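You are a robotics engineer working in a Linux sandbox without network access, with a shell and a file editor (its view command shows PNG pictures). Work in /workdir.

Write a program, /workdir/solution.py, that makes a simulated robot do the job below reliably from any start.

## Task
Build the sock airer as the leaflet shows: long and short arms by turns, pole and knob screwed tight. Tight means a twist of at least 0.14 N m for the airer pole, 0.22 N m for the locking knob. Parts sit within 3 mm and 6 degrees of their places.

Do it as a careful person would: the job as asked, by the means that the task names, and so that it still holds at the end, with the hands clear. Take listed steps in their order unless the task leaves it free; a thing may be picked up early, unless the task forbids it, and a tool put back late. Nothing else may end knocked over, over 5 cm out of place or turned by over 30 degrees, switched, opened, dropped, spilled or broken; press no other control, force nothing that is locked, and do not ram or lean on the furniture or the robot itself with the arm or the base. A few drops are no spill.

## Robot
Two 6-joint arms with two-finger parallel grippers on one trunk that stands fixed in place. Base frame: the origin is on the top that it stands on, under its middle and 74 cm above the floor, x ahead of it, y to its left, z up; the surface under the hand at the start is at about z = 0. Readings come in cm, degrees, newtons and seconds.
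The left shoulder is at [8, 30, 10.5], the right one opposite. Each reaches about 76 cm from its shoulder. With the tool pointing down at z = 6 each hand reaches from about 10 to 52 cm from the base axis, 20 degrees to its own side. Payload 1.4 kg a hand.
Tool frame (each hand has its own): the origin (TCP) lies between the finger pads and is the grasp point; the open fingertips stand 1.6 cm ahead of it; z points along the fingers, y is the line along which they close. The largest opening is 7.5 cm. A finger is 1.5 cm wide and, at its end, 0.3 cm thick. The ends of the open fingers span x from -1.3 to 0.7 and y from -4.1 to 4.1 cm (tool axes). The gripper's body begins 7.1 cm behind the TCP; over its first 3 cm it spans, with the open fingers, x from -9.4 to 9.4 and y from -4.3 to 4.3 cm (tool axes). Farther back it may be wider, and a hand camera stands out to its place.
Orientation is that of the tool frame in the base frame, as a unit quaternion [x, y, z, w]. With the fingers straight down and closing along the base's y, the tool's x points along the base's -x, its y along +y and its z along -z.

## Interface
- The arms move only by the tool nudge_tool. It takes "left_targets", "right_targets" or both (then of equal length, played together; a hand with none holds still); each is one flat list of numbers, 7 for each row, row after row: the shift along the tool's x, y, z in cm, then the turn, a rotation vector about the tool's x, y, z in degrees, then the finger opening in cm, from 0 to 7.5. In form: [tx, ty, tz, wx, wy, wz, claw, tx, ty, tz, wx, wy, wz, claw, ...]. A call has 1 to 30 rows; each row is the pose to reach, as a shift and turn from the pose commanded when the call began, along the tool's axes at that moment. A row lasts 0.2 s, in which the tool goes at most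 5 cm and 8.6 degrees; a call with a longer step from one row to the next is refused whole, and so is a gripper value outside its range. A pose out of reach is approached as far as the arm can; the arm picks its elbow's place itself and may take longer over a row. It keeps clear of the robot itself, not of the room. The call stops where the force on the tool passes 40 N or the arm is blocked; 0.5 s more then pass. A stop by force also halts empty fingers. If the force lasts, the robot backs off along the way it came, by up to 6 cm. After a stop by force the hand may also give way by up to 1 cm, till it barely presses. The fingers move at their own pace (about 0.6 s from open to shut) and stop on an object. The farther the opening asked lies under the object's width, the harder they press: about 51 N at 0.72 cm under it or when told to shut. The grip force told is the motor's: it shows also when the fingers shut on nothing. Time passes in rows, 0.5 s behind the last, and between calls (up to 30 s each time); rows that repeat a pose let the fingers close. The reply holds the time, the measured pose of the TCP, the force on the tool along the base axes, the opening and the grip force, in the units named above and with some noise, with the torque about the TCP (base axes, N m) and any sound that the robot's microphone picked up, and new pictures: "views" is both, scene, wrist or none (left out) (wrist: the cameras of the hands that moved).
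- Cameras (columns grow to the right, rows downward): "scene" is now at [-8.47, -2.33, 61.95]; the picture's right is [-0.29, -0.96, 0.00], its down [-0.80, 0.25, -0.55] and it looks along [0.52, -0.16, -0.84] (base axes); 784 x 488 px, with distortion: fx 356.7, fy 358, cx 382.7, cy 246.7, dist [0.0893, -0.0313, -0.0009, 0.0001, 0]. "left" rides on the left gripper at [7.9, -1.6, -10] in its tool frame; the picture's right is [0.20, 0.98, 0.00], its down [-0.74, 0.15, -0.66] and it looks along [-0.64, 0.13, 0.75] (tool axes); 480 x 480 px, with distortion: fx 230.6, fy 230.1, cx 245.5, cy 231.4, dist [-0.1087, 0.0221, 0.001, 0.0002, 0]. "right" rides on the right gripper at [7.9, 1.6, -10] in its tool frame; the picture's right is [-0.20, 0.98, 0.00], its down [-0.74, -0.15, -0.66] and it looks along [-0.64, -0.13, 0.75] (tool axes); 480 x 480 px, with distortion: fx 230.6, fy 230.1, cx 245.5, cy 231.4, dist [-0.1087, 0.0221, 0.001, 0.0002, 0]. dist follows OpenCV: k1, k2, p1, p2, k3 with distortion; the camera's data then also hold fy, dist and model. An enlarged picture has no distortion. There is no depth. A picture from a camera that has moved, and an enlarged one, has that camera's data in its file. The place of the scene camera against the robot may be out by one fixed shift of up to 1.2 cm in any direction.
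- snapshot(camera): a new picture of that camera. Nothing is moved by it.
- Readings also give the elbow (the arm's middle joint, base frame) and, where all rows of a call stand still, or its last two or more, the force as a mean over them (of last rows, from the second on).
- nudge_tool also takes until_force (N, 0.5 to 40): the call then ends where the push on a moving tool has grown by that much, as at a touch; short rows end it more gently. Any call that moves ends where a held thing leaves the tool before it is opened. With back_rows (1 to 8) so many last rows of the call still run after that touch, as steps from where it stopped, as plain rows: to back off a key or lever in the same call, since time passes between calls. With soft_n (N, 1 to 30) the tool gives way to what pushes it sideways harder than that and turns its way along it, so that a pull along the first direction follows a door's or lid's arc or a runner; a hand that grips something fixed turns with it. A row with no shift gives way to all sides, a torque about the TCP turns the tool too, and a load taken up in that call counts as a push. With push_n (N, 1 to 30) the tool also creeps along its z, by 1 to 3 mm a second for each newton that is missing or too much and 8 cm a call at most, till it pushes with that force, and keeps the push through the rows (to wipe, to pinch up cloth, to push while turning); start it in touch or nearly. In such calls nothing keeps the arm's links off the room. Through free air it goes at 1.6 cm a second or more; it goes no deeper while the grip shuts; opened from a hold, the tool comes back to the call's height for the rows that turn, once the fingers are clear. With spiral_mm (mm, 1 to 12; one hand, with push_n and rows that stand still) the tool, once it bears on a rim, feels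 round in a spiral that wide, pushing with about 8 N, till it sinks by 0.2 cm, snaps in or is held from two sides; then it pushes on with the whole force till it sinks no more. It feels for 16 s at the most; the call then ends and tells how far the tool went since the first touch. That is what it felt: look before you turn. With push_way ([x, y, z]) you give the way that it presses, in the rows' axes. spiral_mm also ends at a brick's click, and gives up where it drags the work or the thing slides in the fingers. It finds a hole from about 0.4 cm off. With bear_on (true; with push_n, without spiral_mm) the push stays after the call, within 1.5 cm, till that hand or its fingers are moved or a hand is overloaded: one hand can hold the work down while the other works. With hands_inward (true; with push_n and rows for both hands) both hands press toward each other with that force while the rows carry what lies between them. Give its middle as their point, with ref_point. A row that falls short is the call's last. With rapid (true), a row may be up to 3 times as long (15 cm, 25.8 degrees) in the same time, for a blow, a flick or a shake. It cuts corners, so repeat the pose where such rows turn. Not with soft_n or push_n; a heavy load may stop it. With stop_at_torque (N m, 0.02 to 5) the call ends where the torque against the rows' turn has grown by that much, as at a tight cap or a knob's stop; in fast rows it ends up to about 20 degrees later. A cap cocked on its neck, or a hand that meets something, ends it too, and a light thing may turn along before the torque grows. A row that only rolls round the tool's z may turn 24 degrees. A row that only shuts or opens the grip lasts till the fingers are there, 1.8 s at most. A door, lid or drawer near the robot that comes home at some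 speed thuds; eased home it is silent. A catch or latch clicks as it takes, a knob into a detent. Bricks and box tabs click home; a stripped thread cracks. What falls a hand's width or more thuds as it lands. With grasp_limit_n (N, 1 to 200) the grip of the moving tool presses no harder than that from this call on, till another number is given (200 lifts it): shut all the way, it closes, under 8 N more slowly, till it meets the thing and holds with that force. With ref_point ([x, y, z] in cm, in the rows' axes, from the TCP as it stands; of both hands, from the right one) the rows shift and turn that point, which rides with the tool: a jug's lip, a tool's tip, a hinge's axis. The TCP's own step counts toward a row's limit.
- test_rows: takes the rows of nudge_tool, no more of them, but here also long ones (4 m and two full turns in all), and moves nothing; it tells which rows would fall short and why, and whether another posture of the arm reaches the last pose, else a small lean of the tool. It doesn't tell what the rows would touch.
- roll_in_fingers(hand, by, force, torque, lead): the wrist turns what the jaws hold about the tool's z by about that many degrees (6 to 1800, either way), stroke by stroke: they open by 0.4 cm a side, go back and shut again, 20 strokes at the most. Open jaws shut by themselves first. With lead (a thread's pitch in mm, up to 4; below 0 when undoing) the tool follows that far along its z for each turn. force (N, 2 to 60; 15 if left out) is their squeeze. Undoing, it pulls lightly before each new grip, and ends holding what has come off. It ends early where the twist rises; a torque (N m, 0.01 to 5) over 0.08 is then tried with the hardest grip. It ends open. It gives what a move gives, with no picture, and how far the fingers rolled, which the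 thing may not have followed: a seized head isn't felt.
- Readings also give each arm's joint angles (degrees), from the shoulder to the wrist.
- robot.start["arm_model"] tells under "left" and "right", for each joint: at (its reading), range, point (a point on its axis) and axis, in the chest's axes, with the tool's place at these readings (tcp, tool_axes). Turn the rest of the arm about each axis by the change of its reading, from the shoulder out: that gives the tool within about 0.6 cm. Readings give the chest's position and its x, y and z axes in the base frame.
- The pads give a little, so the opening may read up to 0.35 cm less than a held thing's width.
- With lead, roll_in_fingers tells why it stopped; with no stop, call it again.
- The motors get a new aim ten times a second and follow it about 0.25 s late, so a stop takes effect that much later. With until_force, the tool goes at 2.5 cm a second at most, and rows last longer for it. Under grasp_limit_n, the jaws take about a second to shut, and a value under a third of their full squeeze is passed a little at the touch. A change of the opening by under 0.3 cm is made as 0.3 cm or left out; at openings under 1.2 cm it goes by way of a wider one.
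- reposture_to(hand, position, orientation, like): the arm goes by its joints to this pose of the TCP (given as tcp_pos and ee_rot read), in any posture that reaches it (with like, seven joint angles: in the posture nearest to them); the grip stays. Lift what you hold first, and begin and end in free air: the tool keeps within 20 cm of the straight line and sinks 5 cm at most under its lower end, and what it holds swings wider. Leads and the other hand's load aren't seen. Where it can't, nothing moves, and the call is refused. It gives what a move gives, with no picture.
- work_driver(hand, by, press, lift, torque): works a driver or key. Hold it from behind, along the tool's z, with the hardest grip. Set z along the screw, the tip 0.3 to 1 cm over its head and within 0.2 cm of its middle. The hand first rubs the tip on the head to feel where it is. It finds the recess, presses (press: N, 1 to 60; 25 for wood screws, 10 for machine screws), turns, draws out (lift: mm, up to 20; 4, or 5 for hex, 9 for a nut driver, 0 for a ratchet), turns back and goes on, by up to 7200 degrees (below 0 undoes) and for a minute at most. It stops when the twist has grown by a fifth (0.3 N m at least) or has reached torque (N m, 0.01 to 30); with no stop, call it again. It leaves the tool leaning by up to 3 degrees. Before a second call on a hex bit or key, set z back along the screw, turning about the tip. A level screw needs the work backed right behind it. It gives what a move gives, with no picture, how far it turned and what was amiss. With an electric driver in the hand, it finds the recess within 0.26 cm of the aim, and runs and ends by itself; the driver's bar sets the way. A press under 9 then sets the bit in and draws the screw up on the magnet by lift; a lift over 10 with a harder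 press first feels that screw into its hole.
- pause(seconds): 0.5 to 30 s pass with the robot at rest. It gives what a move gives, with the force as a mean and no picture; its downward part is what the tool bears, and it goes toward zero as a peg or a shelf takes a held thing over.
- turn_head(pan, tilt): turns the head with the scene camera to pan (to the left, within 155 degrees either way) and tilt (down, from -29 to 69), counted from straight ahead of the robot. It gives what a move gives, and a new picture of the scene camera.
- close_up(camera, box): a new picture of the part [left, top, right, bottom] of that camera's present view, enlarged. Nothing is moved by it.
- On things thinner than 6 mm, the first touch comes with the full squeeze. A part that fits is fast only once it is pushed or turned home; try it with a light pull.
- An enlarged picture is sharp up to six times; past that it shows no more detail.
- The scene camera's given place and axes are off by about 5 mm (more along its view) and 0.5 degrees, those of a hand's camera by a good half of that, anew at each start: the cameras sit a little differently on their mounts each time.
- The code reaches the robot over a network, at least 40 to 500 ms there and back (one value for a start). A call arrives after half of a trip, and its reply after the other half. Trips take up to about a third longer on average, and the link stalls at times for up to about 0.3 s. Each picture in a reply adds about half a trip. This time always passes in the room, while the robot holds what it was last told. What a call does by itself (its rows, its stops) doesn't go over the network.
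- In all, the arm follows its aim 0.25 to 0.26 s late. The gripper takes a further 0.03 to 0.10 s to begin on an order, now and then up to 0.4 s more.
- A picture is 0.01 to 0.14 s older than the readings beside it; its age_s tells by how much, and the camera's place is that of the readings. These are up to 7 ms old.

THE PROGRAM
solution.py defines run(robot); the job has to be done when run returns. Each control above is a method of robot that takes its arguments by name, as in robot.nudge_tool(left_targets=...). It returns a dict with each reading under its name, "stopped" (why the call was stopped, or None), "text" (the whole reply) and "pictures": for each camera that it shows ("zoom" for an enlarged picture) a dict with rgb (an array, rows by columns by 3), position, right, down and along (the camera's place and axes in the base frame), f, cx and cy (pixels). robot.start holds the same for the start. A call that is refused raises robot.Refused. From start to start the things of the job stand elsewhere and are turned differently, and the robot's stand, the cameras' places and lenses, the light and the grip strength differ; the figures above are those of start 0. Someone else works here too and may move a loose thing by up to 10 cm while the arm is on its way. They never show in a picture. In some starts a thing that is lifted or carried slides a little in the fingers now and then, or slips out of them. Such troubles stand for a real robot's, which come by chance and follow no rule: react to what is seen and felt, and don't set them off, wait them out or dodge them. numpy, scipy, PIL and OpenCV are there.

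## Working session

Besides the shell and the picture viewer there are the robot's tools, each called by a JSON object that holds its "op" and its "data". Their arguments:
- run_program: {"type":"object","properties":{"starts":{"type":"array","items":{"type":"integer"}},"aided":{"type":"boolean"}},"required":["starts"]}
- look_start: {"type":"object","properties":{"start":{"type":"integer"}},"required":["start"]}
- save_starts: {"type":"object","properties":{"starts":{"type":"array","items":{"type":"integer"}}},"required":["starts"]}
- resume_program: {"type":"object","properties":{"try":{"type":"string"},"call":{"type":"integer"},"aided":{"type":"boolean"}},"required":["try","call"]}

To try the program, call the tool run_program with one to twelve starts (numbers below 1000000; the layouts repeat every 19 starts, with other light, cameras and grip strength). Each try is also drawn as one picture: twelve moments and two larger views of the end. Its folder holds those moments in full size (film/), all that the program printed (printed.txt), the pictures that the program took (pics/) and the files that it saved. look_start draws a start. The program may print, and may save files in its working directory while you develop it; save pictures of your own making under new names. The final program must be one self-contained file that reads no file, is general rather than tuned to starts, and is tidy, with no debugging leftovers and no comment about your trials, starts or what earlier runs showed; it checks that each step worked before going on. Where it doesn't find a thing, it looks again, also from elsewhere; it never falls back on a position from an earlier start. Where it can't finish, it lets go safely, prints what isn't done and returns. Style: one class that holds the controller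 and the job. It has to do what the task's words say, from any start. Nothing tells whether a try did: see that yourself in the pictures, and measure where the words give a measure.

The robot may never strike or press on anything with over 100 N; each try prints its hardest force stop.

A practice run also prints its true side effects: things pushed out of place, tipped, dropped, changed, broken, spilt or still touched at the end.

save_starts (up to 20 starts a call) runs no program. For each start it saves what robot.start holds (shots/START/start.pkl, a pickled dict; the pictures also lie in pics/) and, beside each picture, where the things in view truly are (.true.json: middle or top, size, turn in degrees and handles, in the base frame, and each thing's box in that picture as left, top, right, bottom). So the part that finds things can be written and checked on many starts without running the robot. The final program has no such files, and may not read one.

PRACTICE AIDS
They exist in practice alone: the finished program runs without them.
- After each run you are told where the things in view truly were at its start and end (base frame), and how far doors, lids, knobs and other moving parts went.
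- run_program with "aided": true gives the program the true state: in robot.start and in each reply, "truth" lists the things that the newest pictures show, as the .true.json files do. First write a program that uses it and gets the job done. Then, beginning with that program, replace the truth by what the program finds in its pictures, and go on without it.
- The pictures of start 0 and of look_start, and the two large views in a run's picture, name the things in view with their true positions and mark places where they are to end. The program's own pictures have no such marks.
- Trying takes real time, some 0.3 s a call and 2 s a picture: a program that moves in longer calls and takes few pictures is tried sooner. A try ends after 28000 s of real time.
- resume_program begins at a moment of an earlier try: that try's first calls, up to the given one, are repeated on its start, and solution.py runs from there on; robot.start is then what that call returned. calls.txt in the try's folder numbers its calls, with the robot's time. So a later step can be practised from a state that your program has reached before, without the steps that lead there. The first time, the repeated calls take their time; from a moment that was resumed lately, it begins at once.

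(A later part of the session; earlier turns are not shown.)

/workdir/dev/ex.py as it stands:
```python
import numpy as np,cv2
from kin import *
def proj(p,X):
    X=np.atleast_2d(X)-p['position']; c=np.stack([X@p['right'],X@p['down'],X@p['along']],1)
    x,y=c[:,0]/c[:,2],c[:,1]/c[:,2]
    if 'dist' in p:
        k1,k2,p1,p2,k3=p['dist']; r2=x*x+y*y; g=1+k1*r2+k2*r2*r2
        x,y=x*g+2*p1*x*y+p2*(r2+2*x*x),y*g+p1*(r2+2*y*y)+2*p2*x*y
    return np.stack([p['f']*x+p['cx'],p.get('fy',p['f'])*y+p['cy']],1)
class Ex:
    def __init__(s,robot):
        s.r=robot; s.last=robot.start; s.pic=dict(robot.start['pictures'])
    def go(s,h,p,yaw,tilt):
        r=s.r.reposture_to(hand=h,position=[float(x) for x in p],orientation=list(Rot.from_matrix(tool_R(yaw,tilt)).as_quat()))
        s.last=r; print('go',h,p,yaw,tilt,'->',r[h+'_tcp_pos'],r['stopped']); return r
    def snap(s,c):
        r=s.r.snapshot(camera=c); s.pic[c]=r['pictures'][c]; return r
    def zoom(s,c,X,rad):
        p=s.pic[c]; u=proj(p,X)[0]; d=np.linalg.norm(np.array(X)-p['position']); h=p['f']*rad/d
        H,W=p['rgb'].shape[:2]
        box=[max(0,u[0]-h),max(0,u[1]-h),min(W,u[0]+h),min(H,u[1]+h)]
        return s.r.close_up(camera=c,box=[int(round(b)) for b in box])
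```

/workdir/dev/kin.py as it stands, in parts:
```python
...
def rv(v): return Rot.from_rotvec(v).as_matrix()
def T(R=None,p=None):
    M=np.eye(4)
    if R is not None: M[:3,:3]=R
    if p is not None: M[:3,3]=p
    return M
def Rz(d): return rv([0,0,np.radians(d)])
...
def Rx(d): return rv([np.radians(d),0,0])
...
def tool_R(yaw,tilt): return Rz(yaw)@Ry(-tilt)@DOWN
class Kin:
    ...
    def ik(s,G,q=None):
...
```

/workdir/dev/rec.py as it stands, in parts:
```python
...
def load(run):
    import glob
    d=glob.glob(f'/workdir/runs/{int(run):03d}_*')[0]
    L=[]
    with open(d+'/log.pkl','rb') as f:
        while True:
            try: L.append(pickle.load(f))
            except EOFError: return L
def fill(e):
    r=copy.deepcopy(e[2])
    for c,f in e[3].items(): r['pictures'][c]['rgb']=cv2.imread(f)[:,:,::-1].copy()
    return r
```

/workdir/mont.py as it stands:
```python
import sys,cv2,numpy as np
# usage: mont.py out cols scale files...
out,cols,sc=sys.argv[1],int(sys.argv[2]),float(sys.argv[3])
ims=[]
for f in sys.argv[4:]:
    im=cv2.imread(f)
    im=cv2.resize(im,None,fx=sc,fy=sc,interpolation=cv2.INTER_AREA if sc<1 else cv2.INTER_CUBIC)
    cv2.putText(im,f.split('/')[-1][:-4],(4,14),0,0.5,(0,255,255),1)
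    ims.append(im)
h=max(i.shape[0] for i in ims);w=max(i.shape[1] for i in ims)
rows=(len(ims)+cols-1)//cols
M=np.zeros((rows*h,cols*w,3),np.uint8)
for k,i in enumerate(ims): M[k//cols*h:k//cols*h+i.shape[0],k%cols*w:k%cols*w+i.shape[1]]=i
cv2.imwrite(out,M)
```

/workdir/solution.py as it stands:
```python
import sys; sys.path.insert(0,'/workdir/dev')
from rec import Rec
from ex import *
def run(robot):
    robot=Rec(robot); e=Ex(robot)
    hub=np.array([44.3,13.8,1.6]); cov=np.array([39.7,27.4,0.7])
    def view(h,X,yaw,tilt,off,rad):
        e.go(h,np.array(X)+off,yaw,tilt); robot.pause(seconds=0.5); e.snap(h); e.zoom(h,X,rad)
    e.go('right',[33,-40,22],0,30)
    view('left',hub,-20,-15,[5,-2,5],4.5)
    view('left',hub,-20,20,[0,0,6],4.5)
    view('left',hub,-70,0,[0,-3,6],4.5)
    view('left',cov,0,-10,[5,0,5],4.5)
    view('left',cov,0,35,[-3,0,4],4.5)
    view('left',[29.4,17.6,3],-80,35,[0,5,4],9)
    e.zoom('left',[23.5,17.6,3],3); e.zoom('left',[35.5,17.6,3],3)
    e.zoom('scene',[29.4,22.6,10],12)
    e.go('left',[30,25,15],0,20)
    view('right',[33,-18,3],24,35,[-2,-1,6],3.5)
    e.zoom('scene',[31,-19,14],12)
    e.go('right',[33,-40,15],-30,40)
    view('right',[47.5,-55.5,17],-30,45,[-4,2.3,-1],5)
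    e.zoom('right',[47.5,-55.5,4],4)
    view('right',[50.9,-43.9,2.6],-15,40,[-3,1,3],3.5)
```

{"op": "run_program", "data": {"starts": [2]}}

```text
start 2: the program crashed; ended at 2 s after 2 calls; force stops 0; side effects: none; picture: runs/004_start2/film.png
truly, at the start (base frame, cm): airer hub middle [44.3, 13.8, 1.6], turned -62.0 degrees; long airer arm middle [29.4, 17.6, 3.0], turned 0.0 degrees; long airer arm middle [29.4, 13.2, 3.0], turned 0.0 degrees; long airer arm middle [29.4, 8.8, 3.0], turned 0.0 degrees; long airer arm middle [29.4, 4.4, 3.0], turned 0.0 degrees; short airer arm middle [27.6, -40.4, 3.0], turned 0.0 degrees; short airer arm middle [27.6, -44.8, 3.0], turned 0.0 degrees; short airer arm middle [27.6, -49.2, 3.0], turned 0.0 degrees; short airer arm middle [27.6, -53.6, 3.0], turned 0.0 degrees; hub cover middle [39.7, 27.4, 0.7], turned -124.0 degrees; airer pole middle [47.5, -55.5, 10.4], turned -90.0 degrees; locking knob middle [50.9, -43.9, 2.6], turned 172.0 degrees; airer foot middle [33.0, -18.0, 2.3], turned -90.0 degrees
truly, at the end (base frame, cm): airer hub middle [44.3, 13.8, 1.6], turned -62.0 degrees; long airer arm middle [29.4, 17.6, 3.0], turned 0.0 degrees; long airer arm middle [29.4, 13.2, 3.0], turned 0.0 degrees; long airer arm middle [29.4, 8.8, 3.0], turned 0.0 degrees; long airer arm middle [29.4, 4.4, 3.0], turned 0.0 degrees; short airer arm middle [27.6, -40.4, 3.0], turned 0.0 degrees; short airer arm middle [27.6, -44.8, 3.0], turned 0.0 degrees; short airer arm middle [27.6, -49.2, 3.0], turned 0.0 degrees; short airer arm middle [27.6, -53.6, 3.0], turned 0.0 degrees; hub cover middle [39.7, 27.4, 0.7], turned -124.0 degrees; airer pole middle [47.5, -55.5, 10.4], turned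 -90.0 degrees; locking knob middle [50.9, -43.9, 2.6], turned 172.0 degrees; airer foot middle [33.0, -18.0, 2.3], turned -90.0 degrees; leaflet middle [62.3, -13.0, 13.3], turned -89.0 degrees
go right [33, -40, 22] 0 30 -> [32.91, -40.13, 21.96] None
Traceback (most recent call last):
  File "solution.py", line 10, in run
    view('left',hub,-20,-15,[5,-2,5],4.5)
    ~~~~^^^^^^^^^^^^^^^^^^^^^^^^^^^^^^^^^
  File "solution.py", line 8, in view
    e.go(h,np.array(X)+off,yaw,tilt); robot.pause(seconds=0.5); e.snap(h); e.zoom(h,X,rad)
    ~~~~^^^^^^^^^^^^^^^^^^^^^^^^^^^^
  File "/workdir/dev/ex.py", line 14, in go
    r=s.r.reposture_to(hand=h,position=[float(x) for x in p],orientation=list(Rot.from_matrix(tool_R(yaw,tilt)).as_quat()))
  File "/workdir/dev/rec.py", line 35, in call
    try: r=getattr(s.robot,name)(**kw)
           ~~~~~~~~~~~~~~~~~~~~~^^^^^^
Refused: it found no way there; nothing moved
```

```bash
cd /workdir; python3 - <<'E'
import re
s=open('dev/ex.py').read()
s=s.replace("s.pic=dict(robot.start['pictures'])","s.pic=dict(robot.start['pictures']); s.K={h:Kin(robot.start['arm_model'][h],np.array(robot.start['chest position'])) for h in('left','right')}")
s=s.replace("    def go(s,h,p,yaw,tilt):\n","    def go(s,h,p,yaw,tilt):\n        while s.K[h].ik(T(tool_R(yaw,tilt),p))[1]<1 and tilt<60: tilt+=2\n")
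open('dev/ex.py','w').write(s)
E
sed -i 's/view(.left.,hub,-20,-15,\[5,-2,5\],4.5)/view("left",hub,-20,-15,[5,-2,3.8],4.5)/' solution.py
```

```text
(no output)
```

{"op": "run_program", "data": {"starts": [2]}}

```text
start 2: the program ran to its end; ended at 37 s after 44 calls; force stops 0; side effects: none; picture: runs/005_start2/film.png
truly, at the start (base frame, cm): airer hub middle [44.3, 13.8, 1.6], turned -62.0 degrees; long airer arm middle [29.4, 17.6, 3.0], turned 0.0 degrees; long airer arm middle [29.4, 13.2, 3.0], turned 0.0 degrees; long airer arm middle [29.4, 8.8, 3.0], turned 0.0 degrees; long airer arm middle [29.4, 4.4, 3.0], turned 0.0 degrees; short airer arm middle [27.6, -40.4, 3.0], turned 0.0 degrees; short airer arm middle [27.6, -44.8, 3.0], turned 0.0 degrees; short airer arm middle [27.6, -49.2, 3.0], turned 0.0 degrees; short airer arm middle [27.6, -53.6, 3.0], turned 0.0 degrees; hub cover middle [39.7, 27.4, 0.7], turned -124.0 degrees; airer pole middle [47.5, -55.5, 10.4], turned -90.0 degrees; locking knob middle [50.9, -43.9, 2.6], turned 172.0 degrees; airer foot middle [33.0, -18.0, 2.3], turned -90.0 degrees
truly, at the end (base frame, cm): airer hub middle [44.3, 13.8, 1.6], turned -62.0 degrees; long airer arm middle [29.4, 17.6, 3.0], turned 0.0 degrees; long airer arm middle [29.4, 13.2, 3.0], turned 0.0 degrees; long airer arm middle [29.4, 8.8, 3.0], turned 0.0 degrees; long airer arm middle [29.4, 4.4, 3.0], turned 0.0 degrees; short airer arm middle [27.6, -40.4, 3.0], turned 0.0 degrees; short airer arm middle [27.6, -44.8, 3.0], turned 0.0 degrees; short airer arm middle [27.6, -49.2, 3.0], turned 0.0 degrees; short airer arm middle [27.6, -53.6, 3.0], turned 0.0 degrees; hub cover middle [39.7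, 27.4, 0.7], turned -124.0 degrees; airer pole middle [47.5, -55.5, 10.4], turned -90.0 degrees; locking knob middle [50.9, -43.9, 2.6], turned 172.0 degrees; airer foot middle [33.0, -18.0, 2.3], turned -90.0 degrees; leaflet middle [62.3, -13.0, 13.3], turned -89.0 degrees
go right [33, -40, 22] 0 30 -> [32.91, -40.13, 21.96] None
go left [49.3 11.8  5.4] -20 5 -> [49.57, 11.65, 5.35] None
go left [44.3 13.8  7.6] -20 20 -> [44.33, 13.75, 7.62] None
go left [44.3 10.8  7.6] -70 0 -> [44.28, 10.84, 7.67] None
go left [44.7 27.4  5.7] 0 -8 -> [44.78, 27.36, 5.59] None
go left [36.7 27.4  4.7] 0 35 -> [36.64, 27.41, 4.67] None
go left [29.4 22.6  7. ] -80 35 -> [29.42, 22.64, 6.88] None
go left [30, 25, 15] 0 20 -> [30.01, 25.03, 14.87] None
go right [ 31 -19   9] 24 35 -> [30.97, -18.95, 9.02] None
go right [33, -40, 15] -30 40 -> [33.09, -40.03, 14.95] None
go right [ 43.5 -53.2  16. ] -30 45 -> [43.29, -53.06, 15.91] None
go right [ 47.9 -42.9   5.6] -15 40 -> [47.88, -42.88, 5.74] None
```

```bash
cd /workdir/runs/005_start2/img; ls; python3 /workdir/mont.py /workdir/pics/a.png 4 1 0004_left.png 0005_zoom.png 0009_zoom.png 0013_zoom.png 0017_zoom.png 0020_left.png 0021_zoom.png 0024_left.png 0025_zoom.png 0026_zoom.png 0027_zoom.png
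```

```text
0000_left.png
0000_right.png
0000_scene.png
0004_left.png
0005_zoom.png
0008_left.png
0009_zoom.png
0012_left.png
0013_zoom.png
0016_left.png
0017_zoom.png
0020_left.png
0021_zoom.png
0024_left.png
0025_zoom.png
0026_zoom.png
0027_zoom.png
0028_zoom.png
0032_right.png
0033_zoom.png
0034_zoom.png
0038_right.png
0039_zoom.png
0040_zoom.png
0043_right.png
0044_zoom.png
```

View /workdir/pics/a.png

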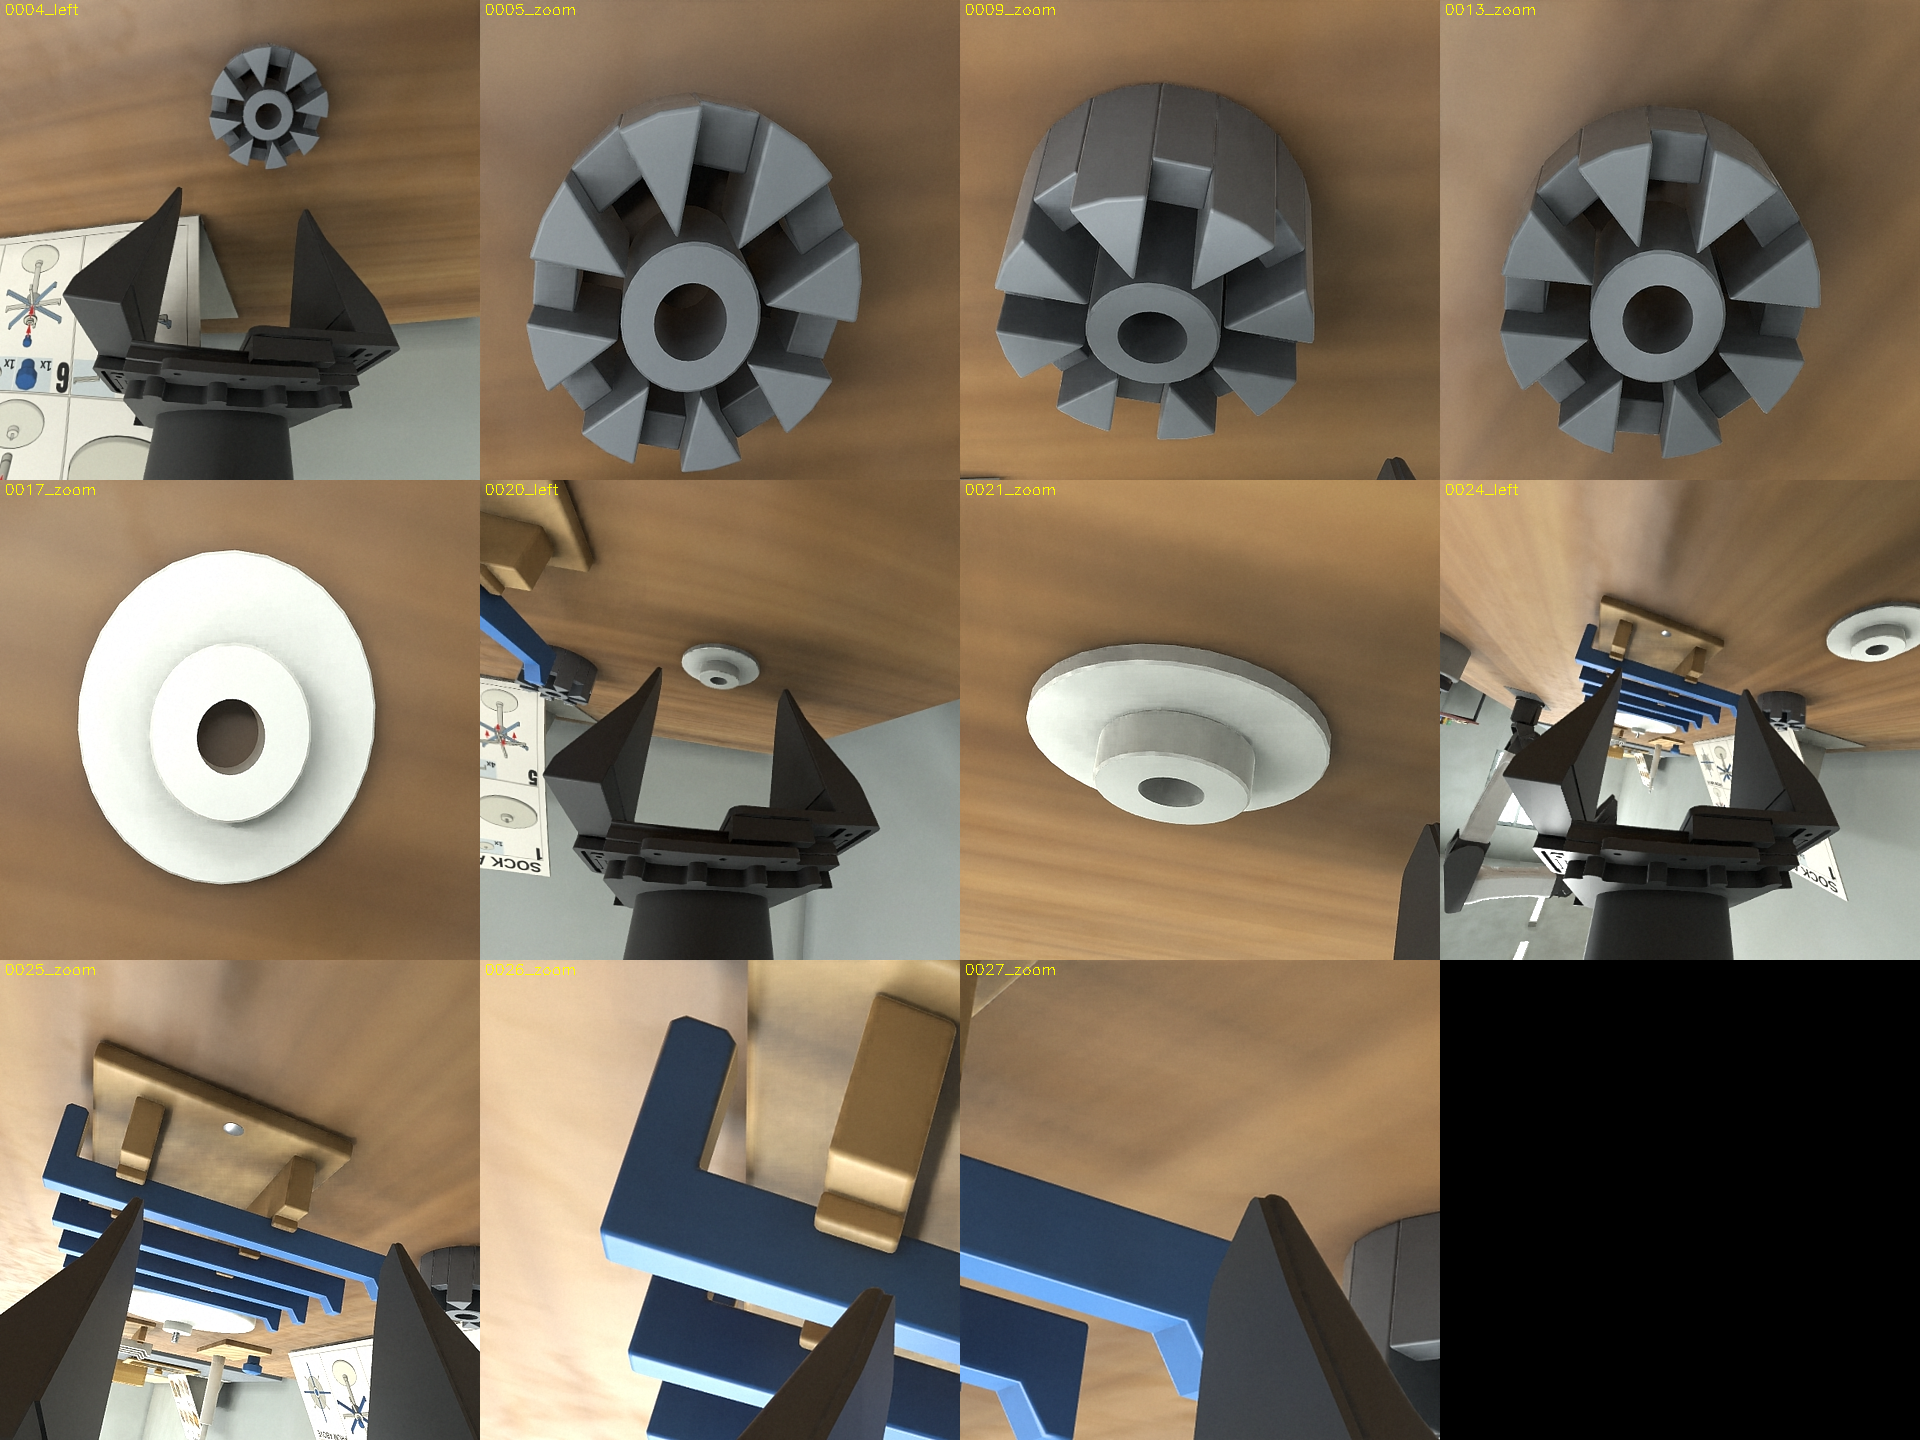

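```bash
cd /workdir/runs/005_start2/img; python3 /workdir/mont.py /workdir/pics/a.png 3 1 0032_right.png 0033_zoom.png 0038_right.png 0039_zoom.png 0040_zoom.png 0044_zoom.png;  python3 /workdir/mont.py /workdir/pics/b.png 2 1 0028_zoom.png 0034_zoom.png
```

```text
(no output)
```

View /workdir/pics/a.png

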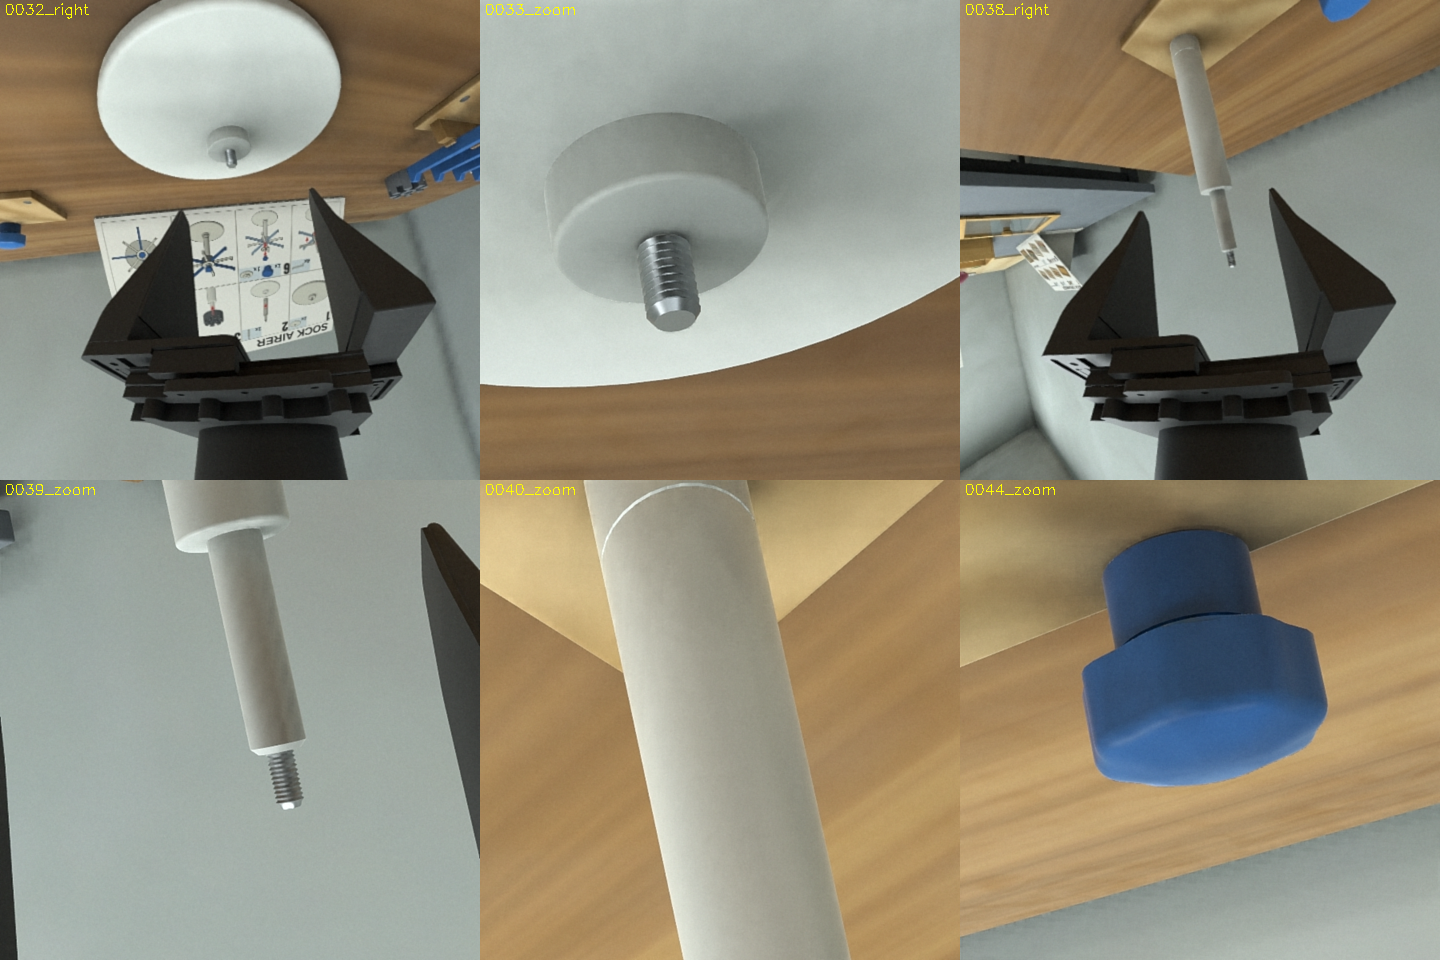

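View /workdir/pics/b.png

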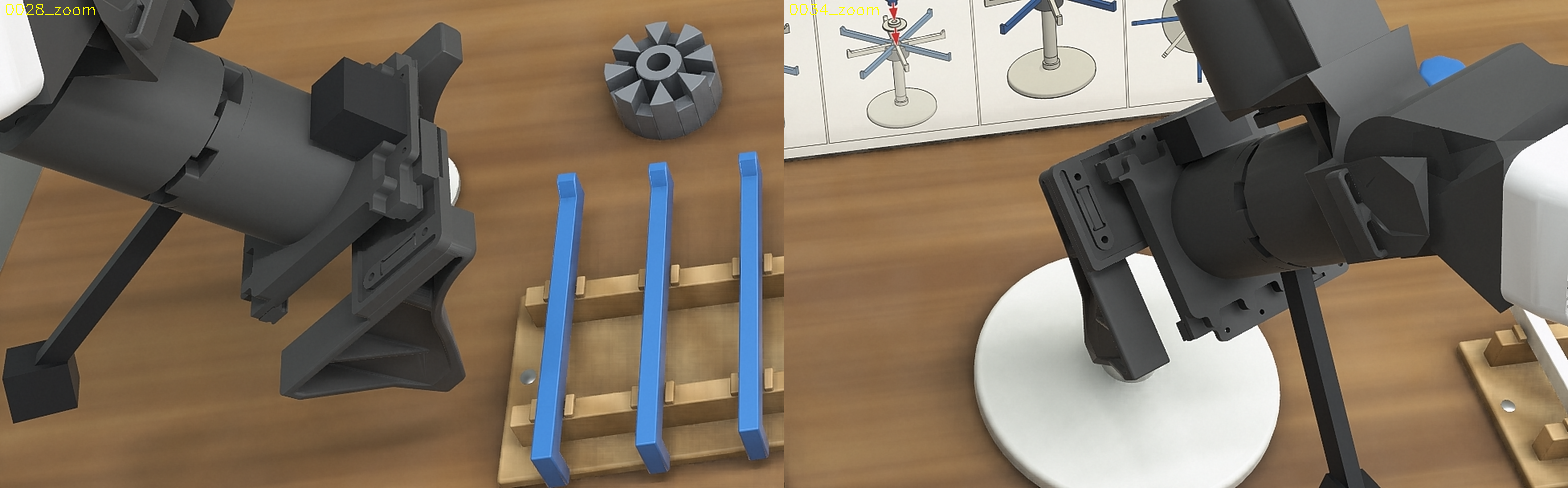

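```bash
cd /workdir
cat > dev/geo.py <<'E'
import numpy as np,cv2
from scipy.spatial import ConvexHull
from kin import *
def unit(v): return v/np.linalg.norm(v,axis=-1,keepdims=True)
def hull(pts):
    return np.unique(np.round(ConvexHull(pts).equations,6),axis=0)
def circle(r,n,phase=0):
    a=phase+np.arange(n)*2*np.pi/n
    return np.stack([r*np.cos(a),r*np.sin(a)],1)
def slab(poly,lo,hi): return np.array([[x,y,z] for x,y in poly for z in (lo,hi)])
def segment(a,b,n1,n2,step=0.2):
    a,b=np.array(a,float),np.array(b,float); L=np.linalg.norm(b-a); n=max(1,int(L/step+0.37))
    t=(np.arange(n)+.5)/n
    return np.hstack([a+t[:,None]*(b-a),np.tile(np.r_[(b-a)/L,n1,n2],(n,1))])
def prism(poly,lo,hi,bottom=True):
    poly=np.array(poly,float); d=unit(np.roll(poly,-1,0)-poly); nr=np.stack([d[:,1],-d[:,0],0*d[:,0]],1); E=[]
    for i,a in enumerate(poly):
        b=poly[(i+1)%len(poly)]
        E.append(segment([*a,hi],[*b,hi],nr[i],[0,0,1]))
        if bottom: E.append(segment([*a,lo],[*b,lo],nr[i],[0,0,-1]))
        E.append(segment([*a,lo],[*a,hi],nr[i],nr[i-1]))
    return np.vstack(E)
def lathe(profile):
    pr=np.array(profile,float); d=unit(np.diff(pr,axis=0)); nr=np.stack([d[:,1],-d[:,0]],1); E=[]
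    for i in range(1,len(pr)-1):
        c=circle(1,int(np.clip(round(pr[i,0]*3.1)*8,16,120))); o=np.ones((len(c),1))
        E.append(np.hstack([c*pr[i,0],o*pr[i,1],-c[:,1:],c[:,:1],0*o,c*nr[i-1,0],o*nr[i-1,1],c*nr[i,0],o*nr[i,1]]))
    walls=[(a[0],a[1],b[1]) for a,b in zip(pr,pr[1:]) if abs(a[0]-b[0])<1e-9 and b[1]>a[1]]
    solids=[hull(slab(circle(r,24),lo,hi)) for r,lo,hi in walls]
    return dict(edges=np.vstack(E),walls=walls,solids=solids)
def fillet(r,z,f,top=True):
    a=np.radians([0,30,60,90])
    if top: return [(r-f+f*np.cos(t),z-f+f*np.sin(t)) for t in a]
    return [(r-f+f*np.sin(t),z+f-f*np.cos(t)) for t in a]
def contour(shape,eye):
    """edge samples (point, tangent, is-outline) that face the eye (part's frame)"""
    E=shape['edges']; v=eye-E[:,:3]
    f1=(v*E[:,6:9]).sum(1)>0; f2=(v*E[:,9:12]).sum(1)>0
    sharp=(E[:,6:9]*E[:,9:12]).sum(1)<0.75
    keep=(f1!=f2)|(sharp&f1)
    P=[E[:,:6]];K=[keep];O=[f1!=f2]
    for r,lo,hi in shape['walls']:
        a=np.arctan2(eye[1],eye[0]); b=np.arccos(min(1,r/np.hypot(*eye[:2])))
        for t in (a-b,a+b):
            x,y=r*np.cos(t),r*np.sin(t)
            s=segment([x,y,lo],[x,y,hi],[0,0,0],[0,0,0])[:,:6]; P.append(s);K.append(np.ones(len(s),bool));O.append(K[-1])
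    return np.vstack(P),np.concatenate(K),np.concatenate(O)
def blocked(planes,eye,X,gap=0.12):
    D=X-eye; den=D@planes[:,:3].T; num=-(planes[:,:3]@eye+planes[:,3])
    with np.errstate(divide='ignore',invalid='ignore'): t=num/den
    tin=np.where(den<0,t,0).max(1); tout=np.minimum(np.where(den>0,t,1).min(1),1)
    return (tout-tin)*np.linalg.norm(D,axis=1)>gap
def pix(p,c):
    x,y=c[...,0]/c[...,2],c[...,1]/c[...,2]
    if 'dist' in p:
        k1,k2,p1,p2,k3=p['dist']; r2=np.minimum(x*x+y*y,3); g=1+k1*r2+k2*r2*r2
        x,y=x*g+2*p1*x*y+p2*(r2+2*x*x),y*g+p1*(r2+2*y*y)+2*p2*x*y
    return np.stack([p['f']*x+p['cx'],p.get('fy',p['f'])*y+p['cy']],-1)
def campose(p): return T(Rot.from_matrix(np.stack([p['right'],p['down'],p['along']],1)).as_matrix(),p['position'])
def ap(M,X): return X@M[:3,:3].T+M[:3,3]
def ex(x): return T(rv(x[:3]),x[3:])
inv=np.linalg.inv
def find_edges(img,u,n,W,floor=2.0):
    t=np.stack([-n[:,1],n[:,0]],1); s=np.arange(-W-3,W+4); a=np.array([-3,-1.5,0,1.5,3])
    G=(u[:,None,None]+s[None,:,None,None]*n[:,None,None]+a[None,None,:,None]*t[:,None,None]).astype(np.float32).reshape(len(u),-1,2)
    pr=cv2.remap(img,G[...,0],G[...,1],cv2.INTER_LINEAR,borderMode=cv2.BORDER_REPLICATE).reshape(len(u),len(s),len(a),3).mean(2)
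    g=np.linalg.norm((2*(pr[:,3:-1]-pr[:,1:-3])+(pr[:,4:]-pr[:,:-4]))/8,axis=2)
    m=g[:,1:-1]; peak=(m>=g[:,:-2])&(m>g[:,2:])&(m>floor)
    ss=np.arange(-W,W+1)
    sc=peak*np.sqrt(m)*np.exp(-.5*(ss/(0.6*W))**2)
    k=sc.argmax(1); i=np.arange(len(u)); l,c,r=g[i,k],g[i,k+1],g[i,k+2]
    off=ss[k]+np.clip(.5*(l-r)/np.minimum(l-2*c+r,-1e-6),-.5,.5)
    return off,np.where(sc[i,k]>0,c,0)
# ---- shapes
def foot(p):
    return lathe([(0,0),(p['R'],0),*fillet(p['R'],p['h'],p['f']),(p['rb'],p['h']),(p['rb'],p['hb']-.04),(p['rb']-.04,p['hb']),(p['rs'],p['hb']),(p['rs'],p['H']-p['c']),(p['rs']-p['c'],p['H']),(0,p['H'])])
def pole(p):
    return lathe([(0,0),(p['R'],0),(p['R'],p['h']-p['cb']),(p['R']-p['cb'],p['h']),(p['r'],p['h']),(p['r'],p['hs']-p['c']),(p['r']-p['c'],p['hs']),(p['rs'],p['hs']),(p['rs'],p['H']-.1),(p['rs']-.1,p['H']),(0,p['H'])])
def cover(p):
    return lathe([(0,0),(p['R'],0),(p['R'],p['h']),(p['r'],p['h']),(p['r'],p['H']),(p['b'],p['H']),(p['b'],0)])
def knob(p):
    s=lathe([(0,0),(p['r'],0),(p['r'],p['h']),(0,p['h'])])
    o=circle(p['R'],8)
    s['edges']=np.vstack([s['edges'],prism(o,p['h'],p['H'])]); s['solids'].append(hull(slab(o,p['h'],p['H']))); return s
def hub(p):
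    s=lathe([(p['r'],p['hs']),(p['r'],p['H']),(p['b'],p['H']),(p['b'],0)])
    w=p['w']; xo=np.sqrt(p['R']**2-w*w); E=[s['edges']]; ring=[]
    c8,s8=np.cos(np.pi/8),np.sin(np.pi/8); R45=Rz(45)[:2,:2]
    tooth=np.array([[w/s8*c8,w],[xo,w],[p['R2']*c8,p['R2']*s8],R45@[xo,-w]])
    for k in range(8):
        R=Rz(45*k); t=tooth@R[:2,:2].T; ring+=list(t[1:])
        E.append(prism(t,p['hs'],p['H'],False)); s['solids'].append(hull(slab(t,0,p['H'])))
        for x,sg in ((xo,1),(p['xi'],-1)): E.append(segment(R@[x,-w,p['hs']],R@[x,w,p['hs']],R@[sg,0,0],[0,0,1]))
    low=prism(ring,0,p['hs']); E.append(low[low[:,2]<p['hs']-1e-6]); s['solids'].append(hull(slab(ring,0,p['hs']-.02)))
    s['edges']=np.vstack(E); return s
def arm(p):
    L,h,d,t,c=p['L'],p['h'],p['d'],p['t'],p['c']
    prof=[(0,0),(0,-d+c),(c,-d),(t-c,-d),(t,-d+c),(t,-h),(L,-h),(L,p['l']),(L-p['l1'],p['l']),(L-p['l2'],0)]
    M=Rx(90); E=prism(prof,-p['w'],p['w']); E=(E.reshape(-1,4,3)@M.T).reshape(-1,12)
    S=[hull(slab(q,-p['w'],p['w'])@M.T) for q in ([(0,0),*prof[1:5],(t,0)],[(0,0),(0,-h),(L,-h),(L,0)],[(L,0),*prof[7:]])]
    return dict(edges=E,walls=[],solids=S)
PAR=dict(foot=dict(R=8.5,h=1.8,f=.4,rb=1.7,hb=3.2,rs=.39,H=4.6,c=.12),
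 pole=dict(R=1.25,h=13,cb=.08,r=.6,hs=17.6,c=.12,rs=.29,H=18.85),
 cover=dict(R=2.75,h=.3,r=1.35,H=1.3,b=.62),knob=dict(r=1.1,h=1.5,R=1.7,H=3.1),
 hub=dict(r=1.15,b=.64,H=3.2,hs=2.1,w=.52,R=2.85,R2=2.85,xi=2.1),
 arm=dict(L=14.2,h=1.1,d=3.0,t=.8,c=.15,l=.8,l1=.5,l2=.9,w=.45))
FN=dict(foot=foot,pole=pole,cover=cover,knob=knob,hub=hub,arm=arm)
def samples(shape,M,p,others=()):
    """M: part -> camera. returns idx, camera points, pixels, normals"""
    eye=inv(M)[:3,3]; P,keep,out=contour(shape,eye)
    c=ap(M,P[:,:3]); keep&=c[:,2]>1; u=pix(p,c); H,W=p['rgb'].shape[:2]
    keep&=(u[:,0]>4)&(u[:,0]<W-5)&(u[:,1]>4)&(u[:,1]<H-5)
    i=np.flatnonzero(keep)
    for s in shape['solids']: i=i[~blocked(s,eye,P[i,:3])]
    for sh,Mo in others:
        Mi=inv(Mo)
        for s in sh['solids']: i=i[~blocked(s,Mi[:3,3],ap(Mi,c[i]))]
    d=unit(pix(p,ap(M,P[i,:3]+.01*P[i,3:]))-u[i])
    return i,c[i],u[i],np.stack([-d[:,1],d[:,0]],1)
def edge_maps(rgb):
    g=cv2.GaussianBlur(rgb,(0,0),1.2); dx=cv2.Sobel(g,cv2.CV_16S,1,0); dy=cv2.Sobel(g,cv2.CV_16S,0,1)
    e=cv2.Canny(dx,dy,14,28,L2gradient=True)>0
    k=(dx.astype(np.int32)**2+dy.astype(np.int32)**2).argmax(2)[...,None]
    a=np.arctan2(np.take_along_axis(dy,k,2),np.take_along_axis(dx,k,2))[...,0]
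    return np.stack([cv2.distanceTransform((~(e&(np.abs(np.sin(a-b*np.pi/12))<0.26))).astype(np.uint8),cv2.DIST_L2,3) for b in range(12)])
def search(shape,M,cov,p,others=(),N=1500,seed=0):
    """annealed particle search of the pose M (part->camera), cov in the part's frame"""
    rng=np.random.default_rng(seed); D=edge_maps(p['rgb']); H,W=D.shape[1:]
    i,c,u,n=samples(shape,M,p,others)
    sel=rng.permutation(len(i))[:160]; X=ap(inv(M),c[sel]); b=np.round(np.arctan2(n[sel,1],n[sel,0])/(np.pi/12)).astype(int)%12
    Lc=np.linalg.cholesky(cov); z=rng.normal(size=(N,6))
    def px(z):
        x=z@Lc.T; Y=np.einsum('nij,kj->nki',Rot.from_rotvec(x[:,:3]).as_matrix(),X)+x[:,None,3:]
        return pix(p,ap(M,Y))
    Jp=(px(np.eye(6)*.01)-px(np.zeros((1,6)))).reshape(6,-1)/.01; A=Jp@Jp.T/len(X)
    sig=max(np.sqrt(np.trace(A))/6,2)
    while True:
        U=np.round(px(z)).astype(int); ins=(U[...,0]>=0)&(U[...,0]<W)&(U[...,1]>=0)&(U[...,1]<H)
        d=D[b,U[...,1].clip(0,H-1),U[...,0].clip(0,W-1)]
        sc=(ins/(1+(d/sig)**2)).mean(1)-.004*(z*z).sum(1)
        o=np.argsort(-sc)[:N//15]
        if sig<1.6: return M@ex(Lc@z[o[0]]),sc[o[0]]
        sig*=.85
        step=np.linalg.cholesky(inv(np.eye(6)*6+A/(.6*sig)**2))
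        z=np.vstack([z[o],z[np.repeat(o,14)]+rng.normal(size=(len(o)*14,6))@step.T])
E
cat > dev/calib.py <<'E'
import sys,pickle
from geo import *
import rec
from scipy.optimize import least_squares
def getpic(run,n,cam='zoom'):
    if run==2:
        import json
        p=json.load(open(f'/workdir/runs/002_start2/pics/{n:03d}_{cam}.json')); p['rgb']=cv2.imread(f'/workdir/runs/002_start2/pics/{n:03d}_{cam}.png')[:,:,::-1].copy(); return p
    return rec.fill(rec.load(run)[n])['pictures'][cam]
def fit(name,pose,views,free,par,group=None,out='a',sig=(.06,1.0),W0=12):
    fn=FN[name]; par=dict(par); sh=fn(par)
    group=group or list(range(len(views)))
    Ms={}
    for g,p in zip(group,views):
        if g in Ms: continue
        M=inv(campose(p))@pose
        Ms[g],sc=search(sh,M,np.diag([sig[0]**2]*3+[sig[1]**2]*3),p,N=3000); print('search',round(sc,2))
    G=sorted(Ms); p0=np.array([par[k] for k in free])
    for it,W in enumerate([W0,W0,W0,8,8,6,6,4,4,3,3]):
        sh=fn(par); obs=[]
        for g,p in zip(group,views):
            i,c,u,n=samples(sh,Ms[g],p); off,st=find_edges(p['rgb'].astype(np.float32),u,n,W); k=st>0
            obs.append((i[k],u[k]+off[k,None]*n[k],n[k],len(contour(sh,inv(Ms[g])[:3,3])[0])))
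        def res(x):
            q=dict(par); q.update({k:par[k]+v for k,v in zip(free,x)}); s=fn(q); r=[]
            for g,p,(i,u,n,cnt) in zip(group,views,obs):
                j=len(free)+6*G.index(g); M=Ms[g]@ex(x[j:j+6]); P=contour(s,inv(M)[:3,3])[0]
                if len(P)!=cnt: return None
                r.append(((pix(p,ap(M,P[i,:3]))-u)*n).sum(1))
            return np.concatenate(r)
        nx=len(free)+6*len(G); r0=res(np.zeros(nx)); J=[]
        for j in range(nx):
            for h in (1e-4,-1e-4):
                r=res(np.eye(nx)[j]*h)
                if r is not None: break
            J.append((r-r0)/h)
        J=np.array(J).T; x=np.zeros(nx)
        lam=np.r_[np.ones(len(free))*20,np.tile([100,100,100,1,1,1],len(G))]
        for k in range(8):
            w=1/(1+((r0+J@x)/(W/5))**2)
            x=np.linalg.solve(J.T@(w[:,None]*J)+np.diag(lam),-J.T@(w*r0))
        for k,v in zip(free,x): par[k]+=v
        for a,g in enumerate(G): Ms[g]=Ms[g]@ex(x[len(free)+6*a:][:6])
    sd=np.sqrt(np.diag(inv(J.T@(w[:,None]*J)+np.diag(lam))))
    print(name,{k:(round(float(par[k]),3),round(float(s),3)) for k,s in zip(free,sd)},'med res',np.median(np.abs(r0+J@x)).round(2))
    sh=fn(par); ims=[]
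    for g,p in zip(group,views):
        im=p['rgb'][:,:,::-1].copy(); i,c,u,n=samples(sh,Ms[g],p)
        for a in u: cv2.circle(im,(int(a[0]*16),int(a[1]*16)),16,(0,0,255),-1,cv2.LINE_AA,4)
        ims.append(np.pad(im,((0,488-im.shape[0]),(0,0),(0,0))))
        E=inv(campose(p))@pose@inv(Ms[g]); Rw=campose(p)[:3,:3]
        print('  cam err: rot(base)',np.degrees(Rw@Rot.from_matrix(E[:3,:3]).as_rotvec()).round(2),'pos',(Rw@E[:3,3]).round(2))
    cv2.imwrite(f'/workdir/pics/{out}.png',np.hstack(ims)); return par
if __name__=='__main__':
    fit('hub',T(Rz(-62+22.5*int(sys.argv[1])),[44.3,13.8,0]),[getpic(5,5),getpic(5,9),getpic(5,13)],['r','b','H','hs','w','R2','xi'],PAR['hub'])
E
cd dev; time python3 calib.py 0
```

```text
search 0.58
search 0.65
search 0.62
hub {'r': (1.202, 0.002), 'b': (0.623, 0.003), 'H': (3.091, 0.014), 'hs': (2.128, 0.013), 'w': (0.495, 0.001), 'R2': (2.855, 0.002), 'xi': (2.065, 0.003)} med res 0.35
  cam err: rot(base) [0.38 2.41 1.13] pos [0.04 0.38 0.02]
  cam err: rot(base) [0.52 2.67 1.17] pos [ 0.37  0.41 -0.02]
  cam err: rot(base) [0.7  2.06 1.29] pos [ 0.47  0.44 -0.03]
real	0m4.473s
user	0m4.212s
sys	0m0.370s
```

View /workdir/pics/a.png

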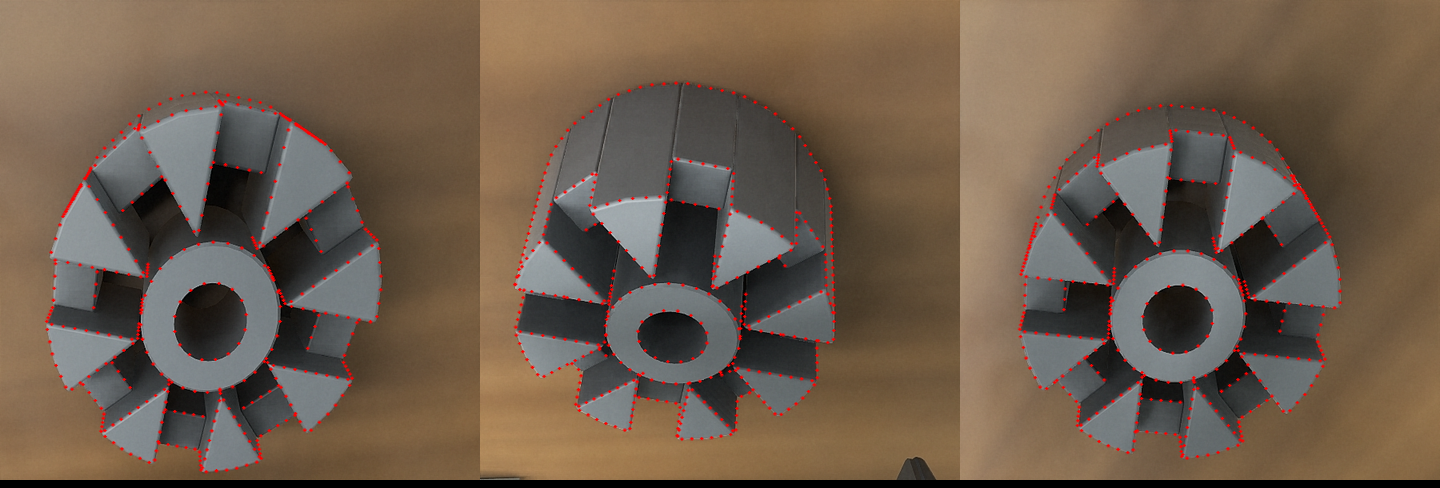

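```bash
cd /workdir/dev; cat > c2.py <<'E'
from calib import *
fit('cover',T(None,[39.7,27.4,0]),[getpic(5,17),getpic(5,21)],['h','r','H','b'],PAR['cover'],out='c1')
fit('foot',T(None,[33,-18,0]),[getpic(5,32,'right'),getpic(5,33),getpic(2,8)],['h','f','rb','hb','rs','c'],PAR['foot'],group=[0,0,1],out='c2',sig=(.04,.7),W0=20)
fit('pole',T(None,[47.5,-55.5,1]),[getpic(5,38,'right'),getpic(5,39),getpic(5,40),getpic(2,11)],['R','h','r','hs','c','rs'],PAR['pole'],group=[0,0,0,1],out='c3',sig=(.04,.7),W0=20)
fit('knob',T(Rz(172),[50.9,-43.9,1]),[getpic(5,44),getpic(2,12)],['r','h','H'],PAR['knob'],out='c4',sig=(.05,.7),W0=16)
fit('arm',T(None,[29.4-7.1,17.6,4.1]),[getpic(5,25),getpic(5,26),getpic(5,27),getpic(2,9)],['h','d','t','c','l','l1','l2','w'],PAR['arm'],group=[0,0,0,1],out='c5',sig=(.04,.6),W0=16)
I=[cv2.imread(f'/workdir/pics/c{k}.png') for k in range(1,6)]
rows=[np.hstack([I[0],I[3]]),I[1],I[2],I[4]]; W=max(r.shape[1] for r in rows)
cv2.imwrite('/workdir/pics/a.png',cv2.resize(np.vstack([np.pad(r,((0,0),(0,W-r.shape[1]),(0,0))) for r in rows]),None,fx=.8,fy=.8,interpolation=cv2.INTER_AREA))
E
time python3 c2.py
```

```text
search 0.68
search 0.61
cover {'h': (0.286, 0.006), 'r': (1.414, 0.003), 'H': (1.161, 0.008), 'b': (0.596, 0.005)} med res 0.22
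  cam err: rot(base) [-0.35  2.64 -2.45] pos [ 0.66  0.37 -0.34]
  cam err: rot(base) [-0.84  2.87 -0.64] pos [ 0.77  0.66 -0.36]
search 0.53
search 0.59
foot {'h': (2.356, 0.008), 'f': (1.54, 0.04), 'rb': (1.609, 0.004), 'hb': (3.337, 0.008), 'rs': (0.398, 0.003), 'c': (0.088, 0.006)} med res 0.68
  cam err: rot(base) [ 4.23 -4.43 -1.4 ] pos [-1.21  0.44 -0.74]
  cam err: rot(base) [ 4.23 -4.43 -1.4 ] pos [-1.21  0.44 -0.74]
  cam err: rot(base) [-0.19 -0.5  -2.25] pos [-0.1   2.42  0.65]
search 0.68
search 0.84
pole {'R': (1.259, 0.003), 'h': (13.083, 0.015), 'r': (0.603, 0.003), 'hs': (17.61, 0.01), 'c': (0.004, 0.009), 'rs': (0.286, 0.006)} med res 0.26
  cam err: rot(base) [ 1.24 -4.22  0.51] pos [-0.55 -0.65  0.12]
  cam err: rot(base) [ 1.24 -4.22  0.51] pos [-0.55 -0.65  0.12]
  cam err: rot(base) [ 1.24 -4.22  0.51] pos [-0.55 -0.65  0.12]
  cam err: rot(base) [0.27 0.4  0.12] pos [0.01 0.14 1.29]
search 0.31
search 0.44
knob {'r': (1.052, 0.005), 'h': (1.559, 0.011), 'H': (2.727, 0.011)} med res 0.55
  cam err: rot(base) [ 2.24 -2.94 -4.29] pos [0.86 0.45 0.02]
  cam err: rot(base) [-0.67 -2.62  0.06] pos [-0.13 -0.97 -5.3 ]
search 0.68
search 0.81
arm {'h': (1.226, 0.003), 'd': (3.222, 0.014), 't': (0.818, 0.004), 'c': (0.148, 0.016), 'l': (0.772, 0.018), 'l1': (-0.265, 0.026), 'l2': (0.266, 0.014), 'w': (0.436, 0.003)} med res 0.16
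  cam err: rot(base) [-0.56  3.07  1.14] pos [0.26 1.11 0.22]
  cam err: rot(base) [-0.56  3.07  1.14] pos [0.26 1.11 0.22]
  cam err: rot(base) [-0.56  3.07  1.14] pos [0.26 1.11 0.22]
  cam err: rot(base) [-0.45  0.93 -0.16] pos [0.44 0.56 2.92]
real	0m6.525s
user	0m6.436s
sys	0m0.324s
```

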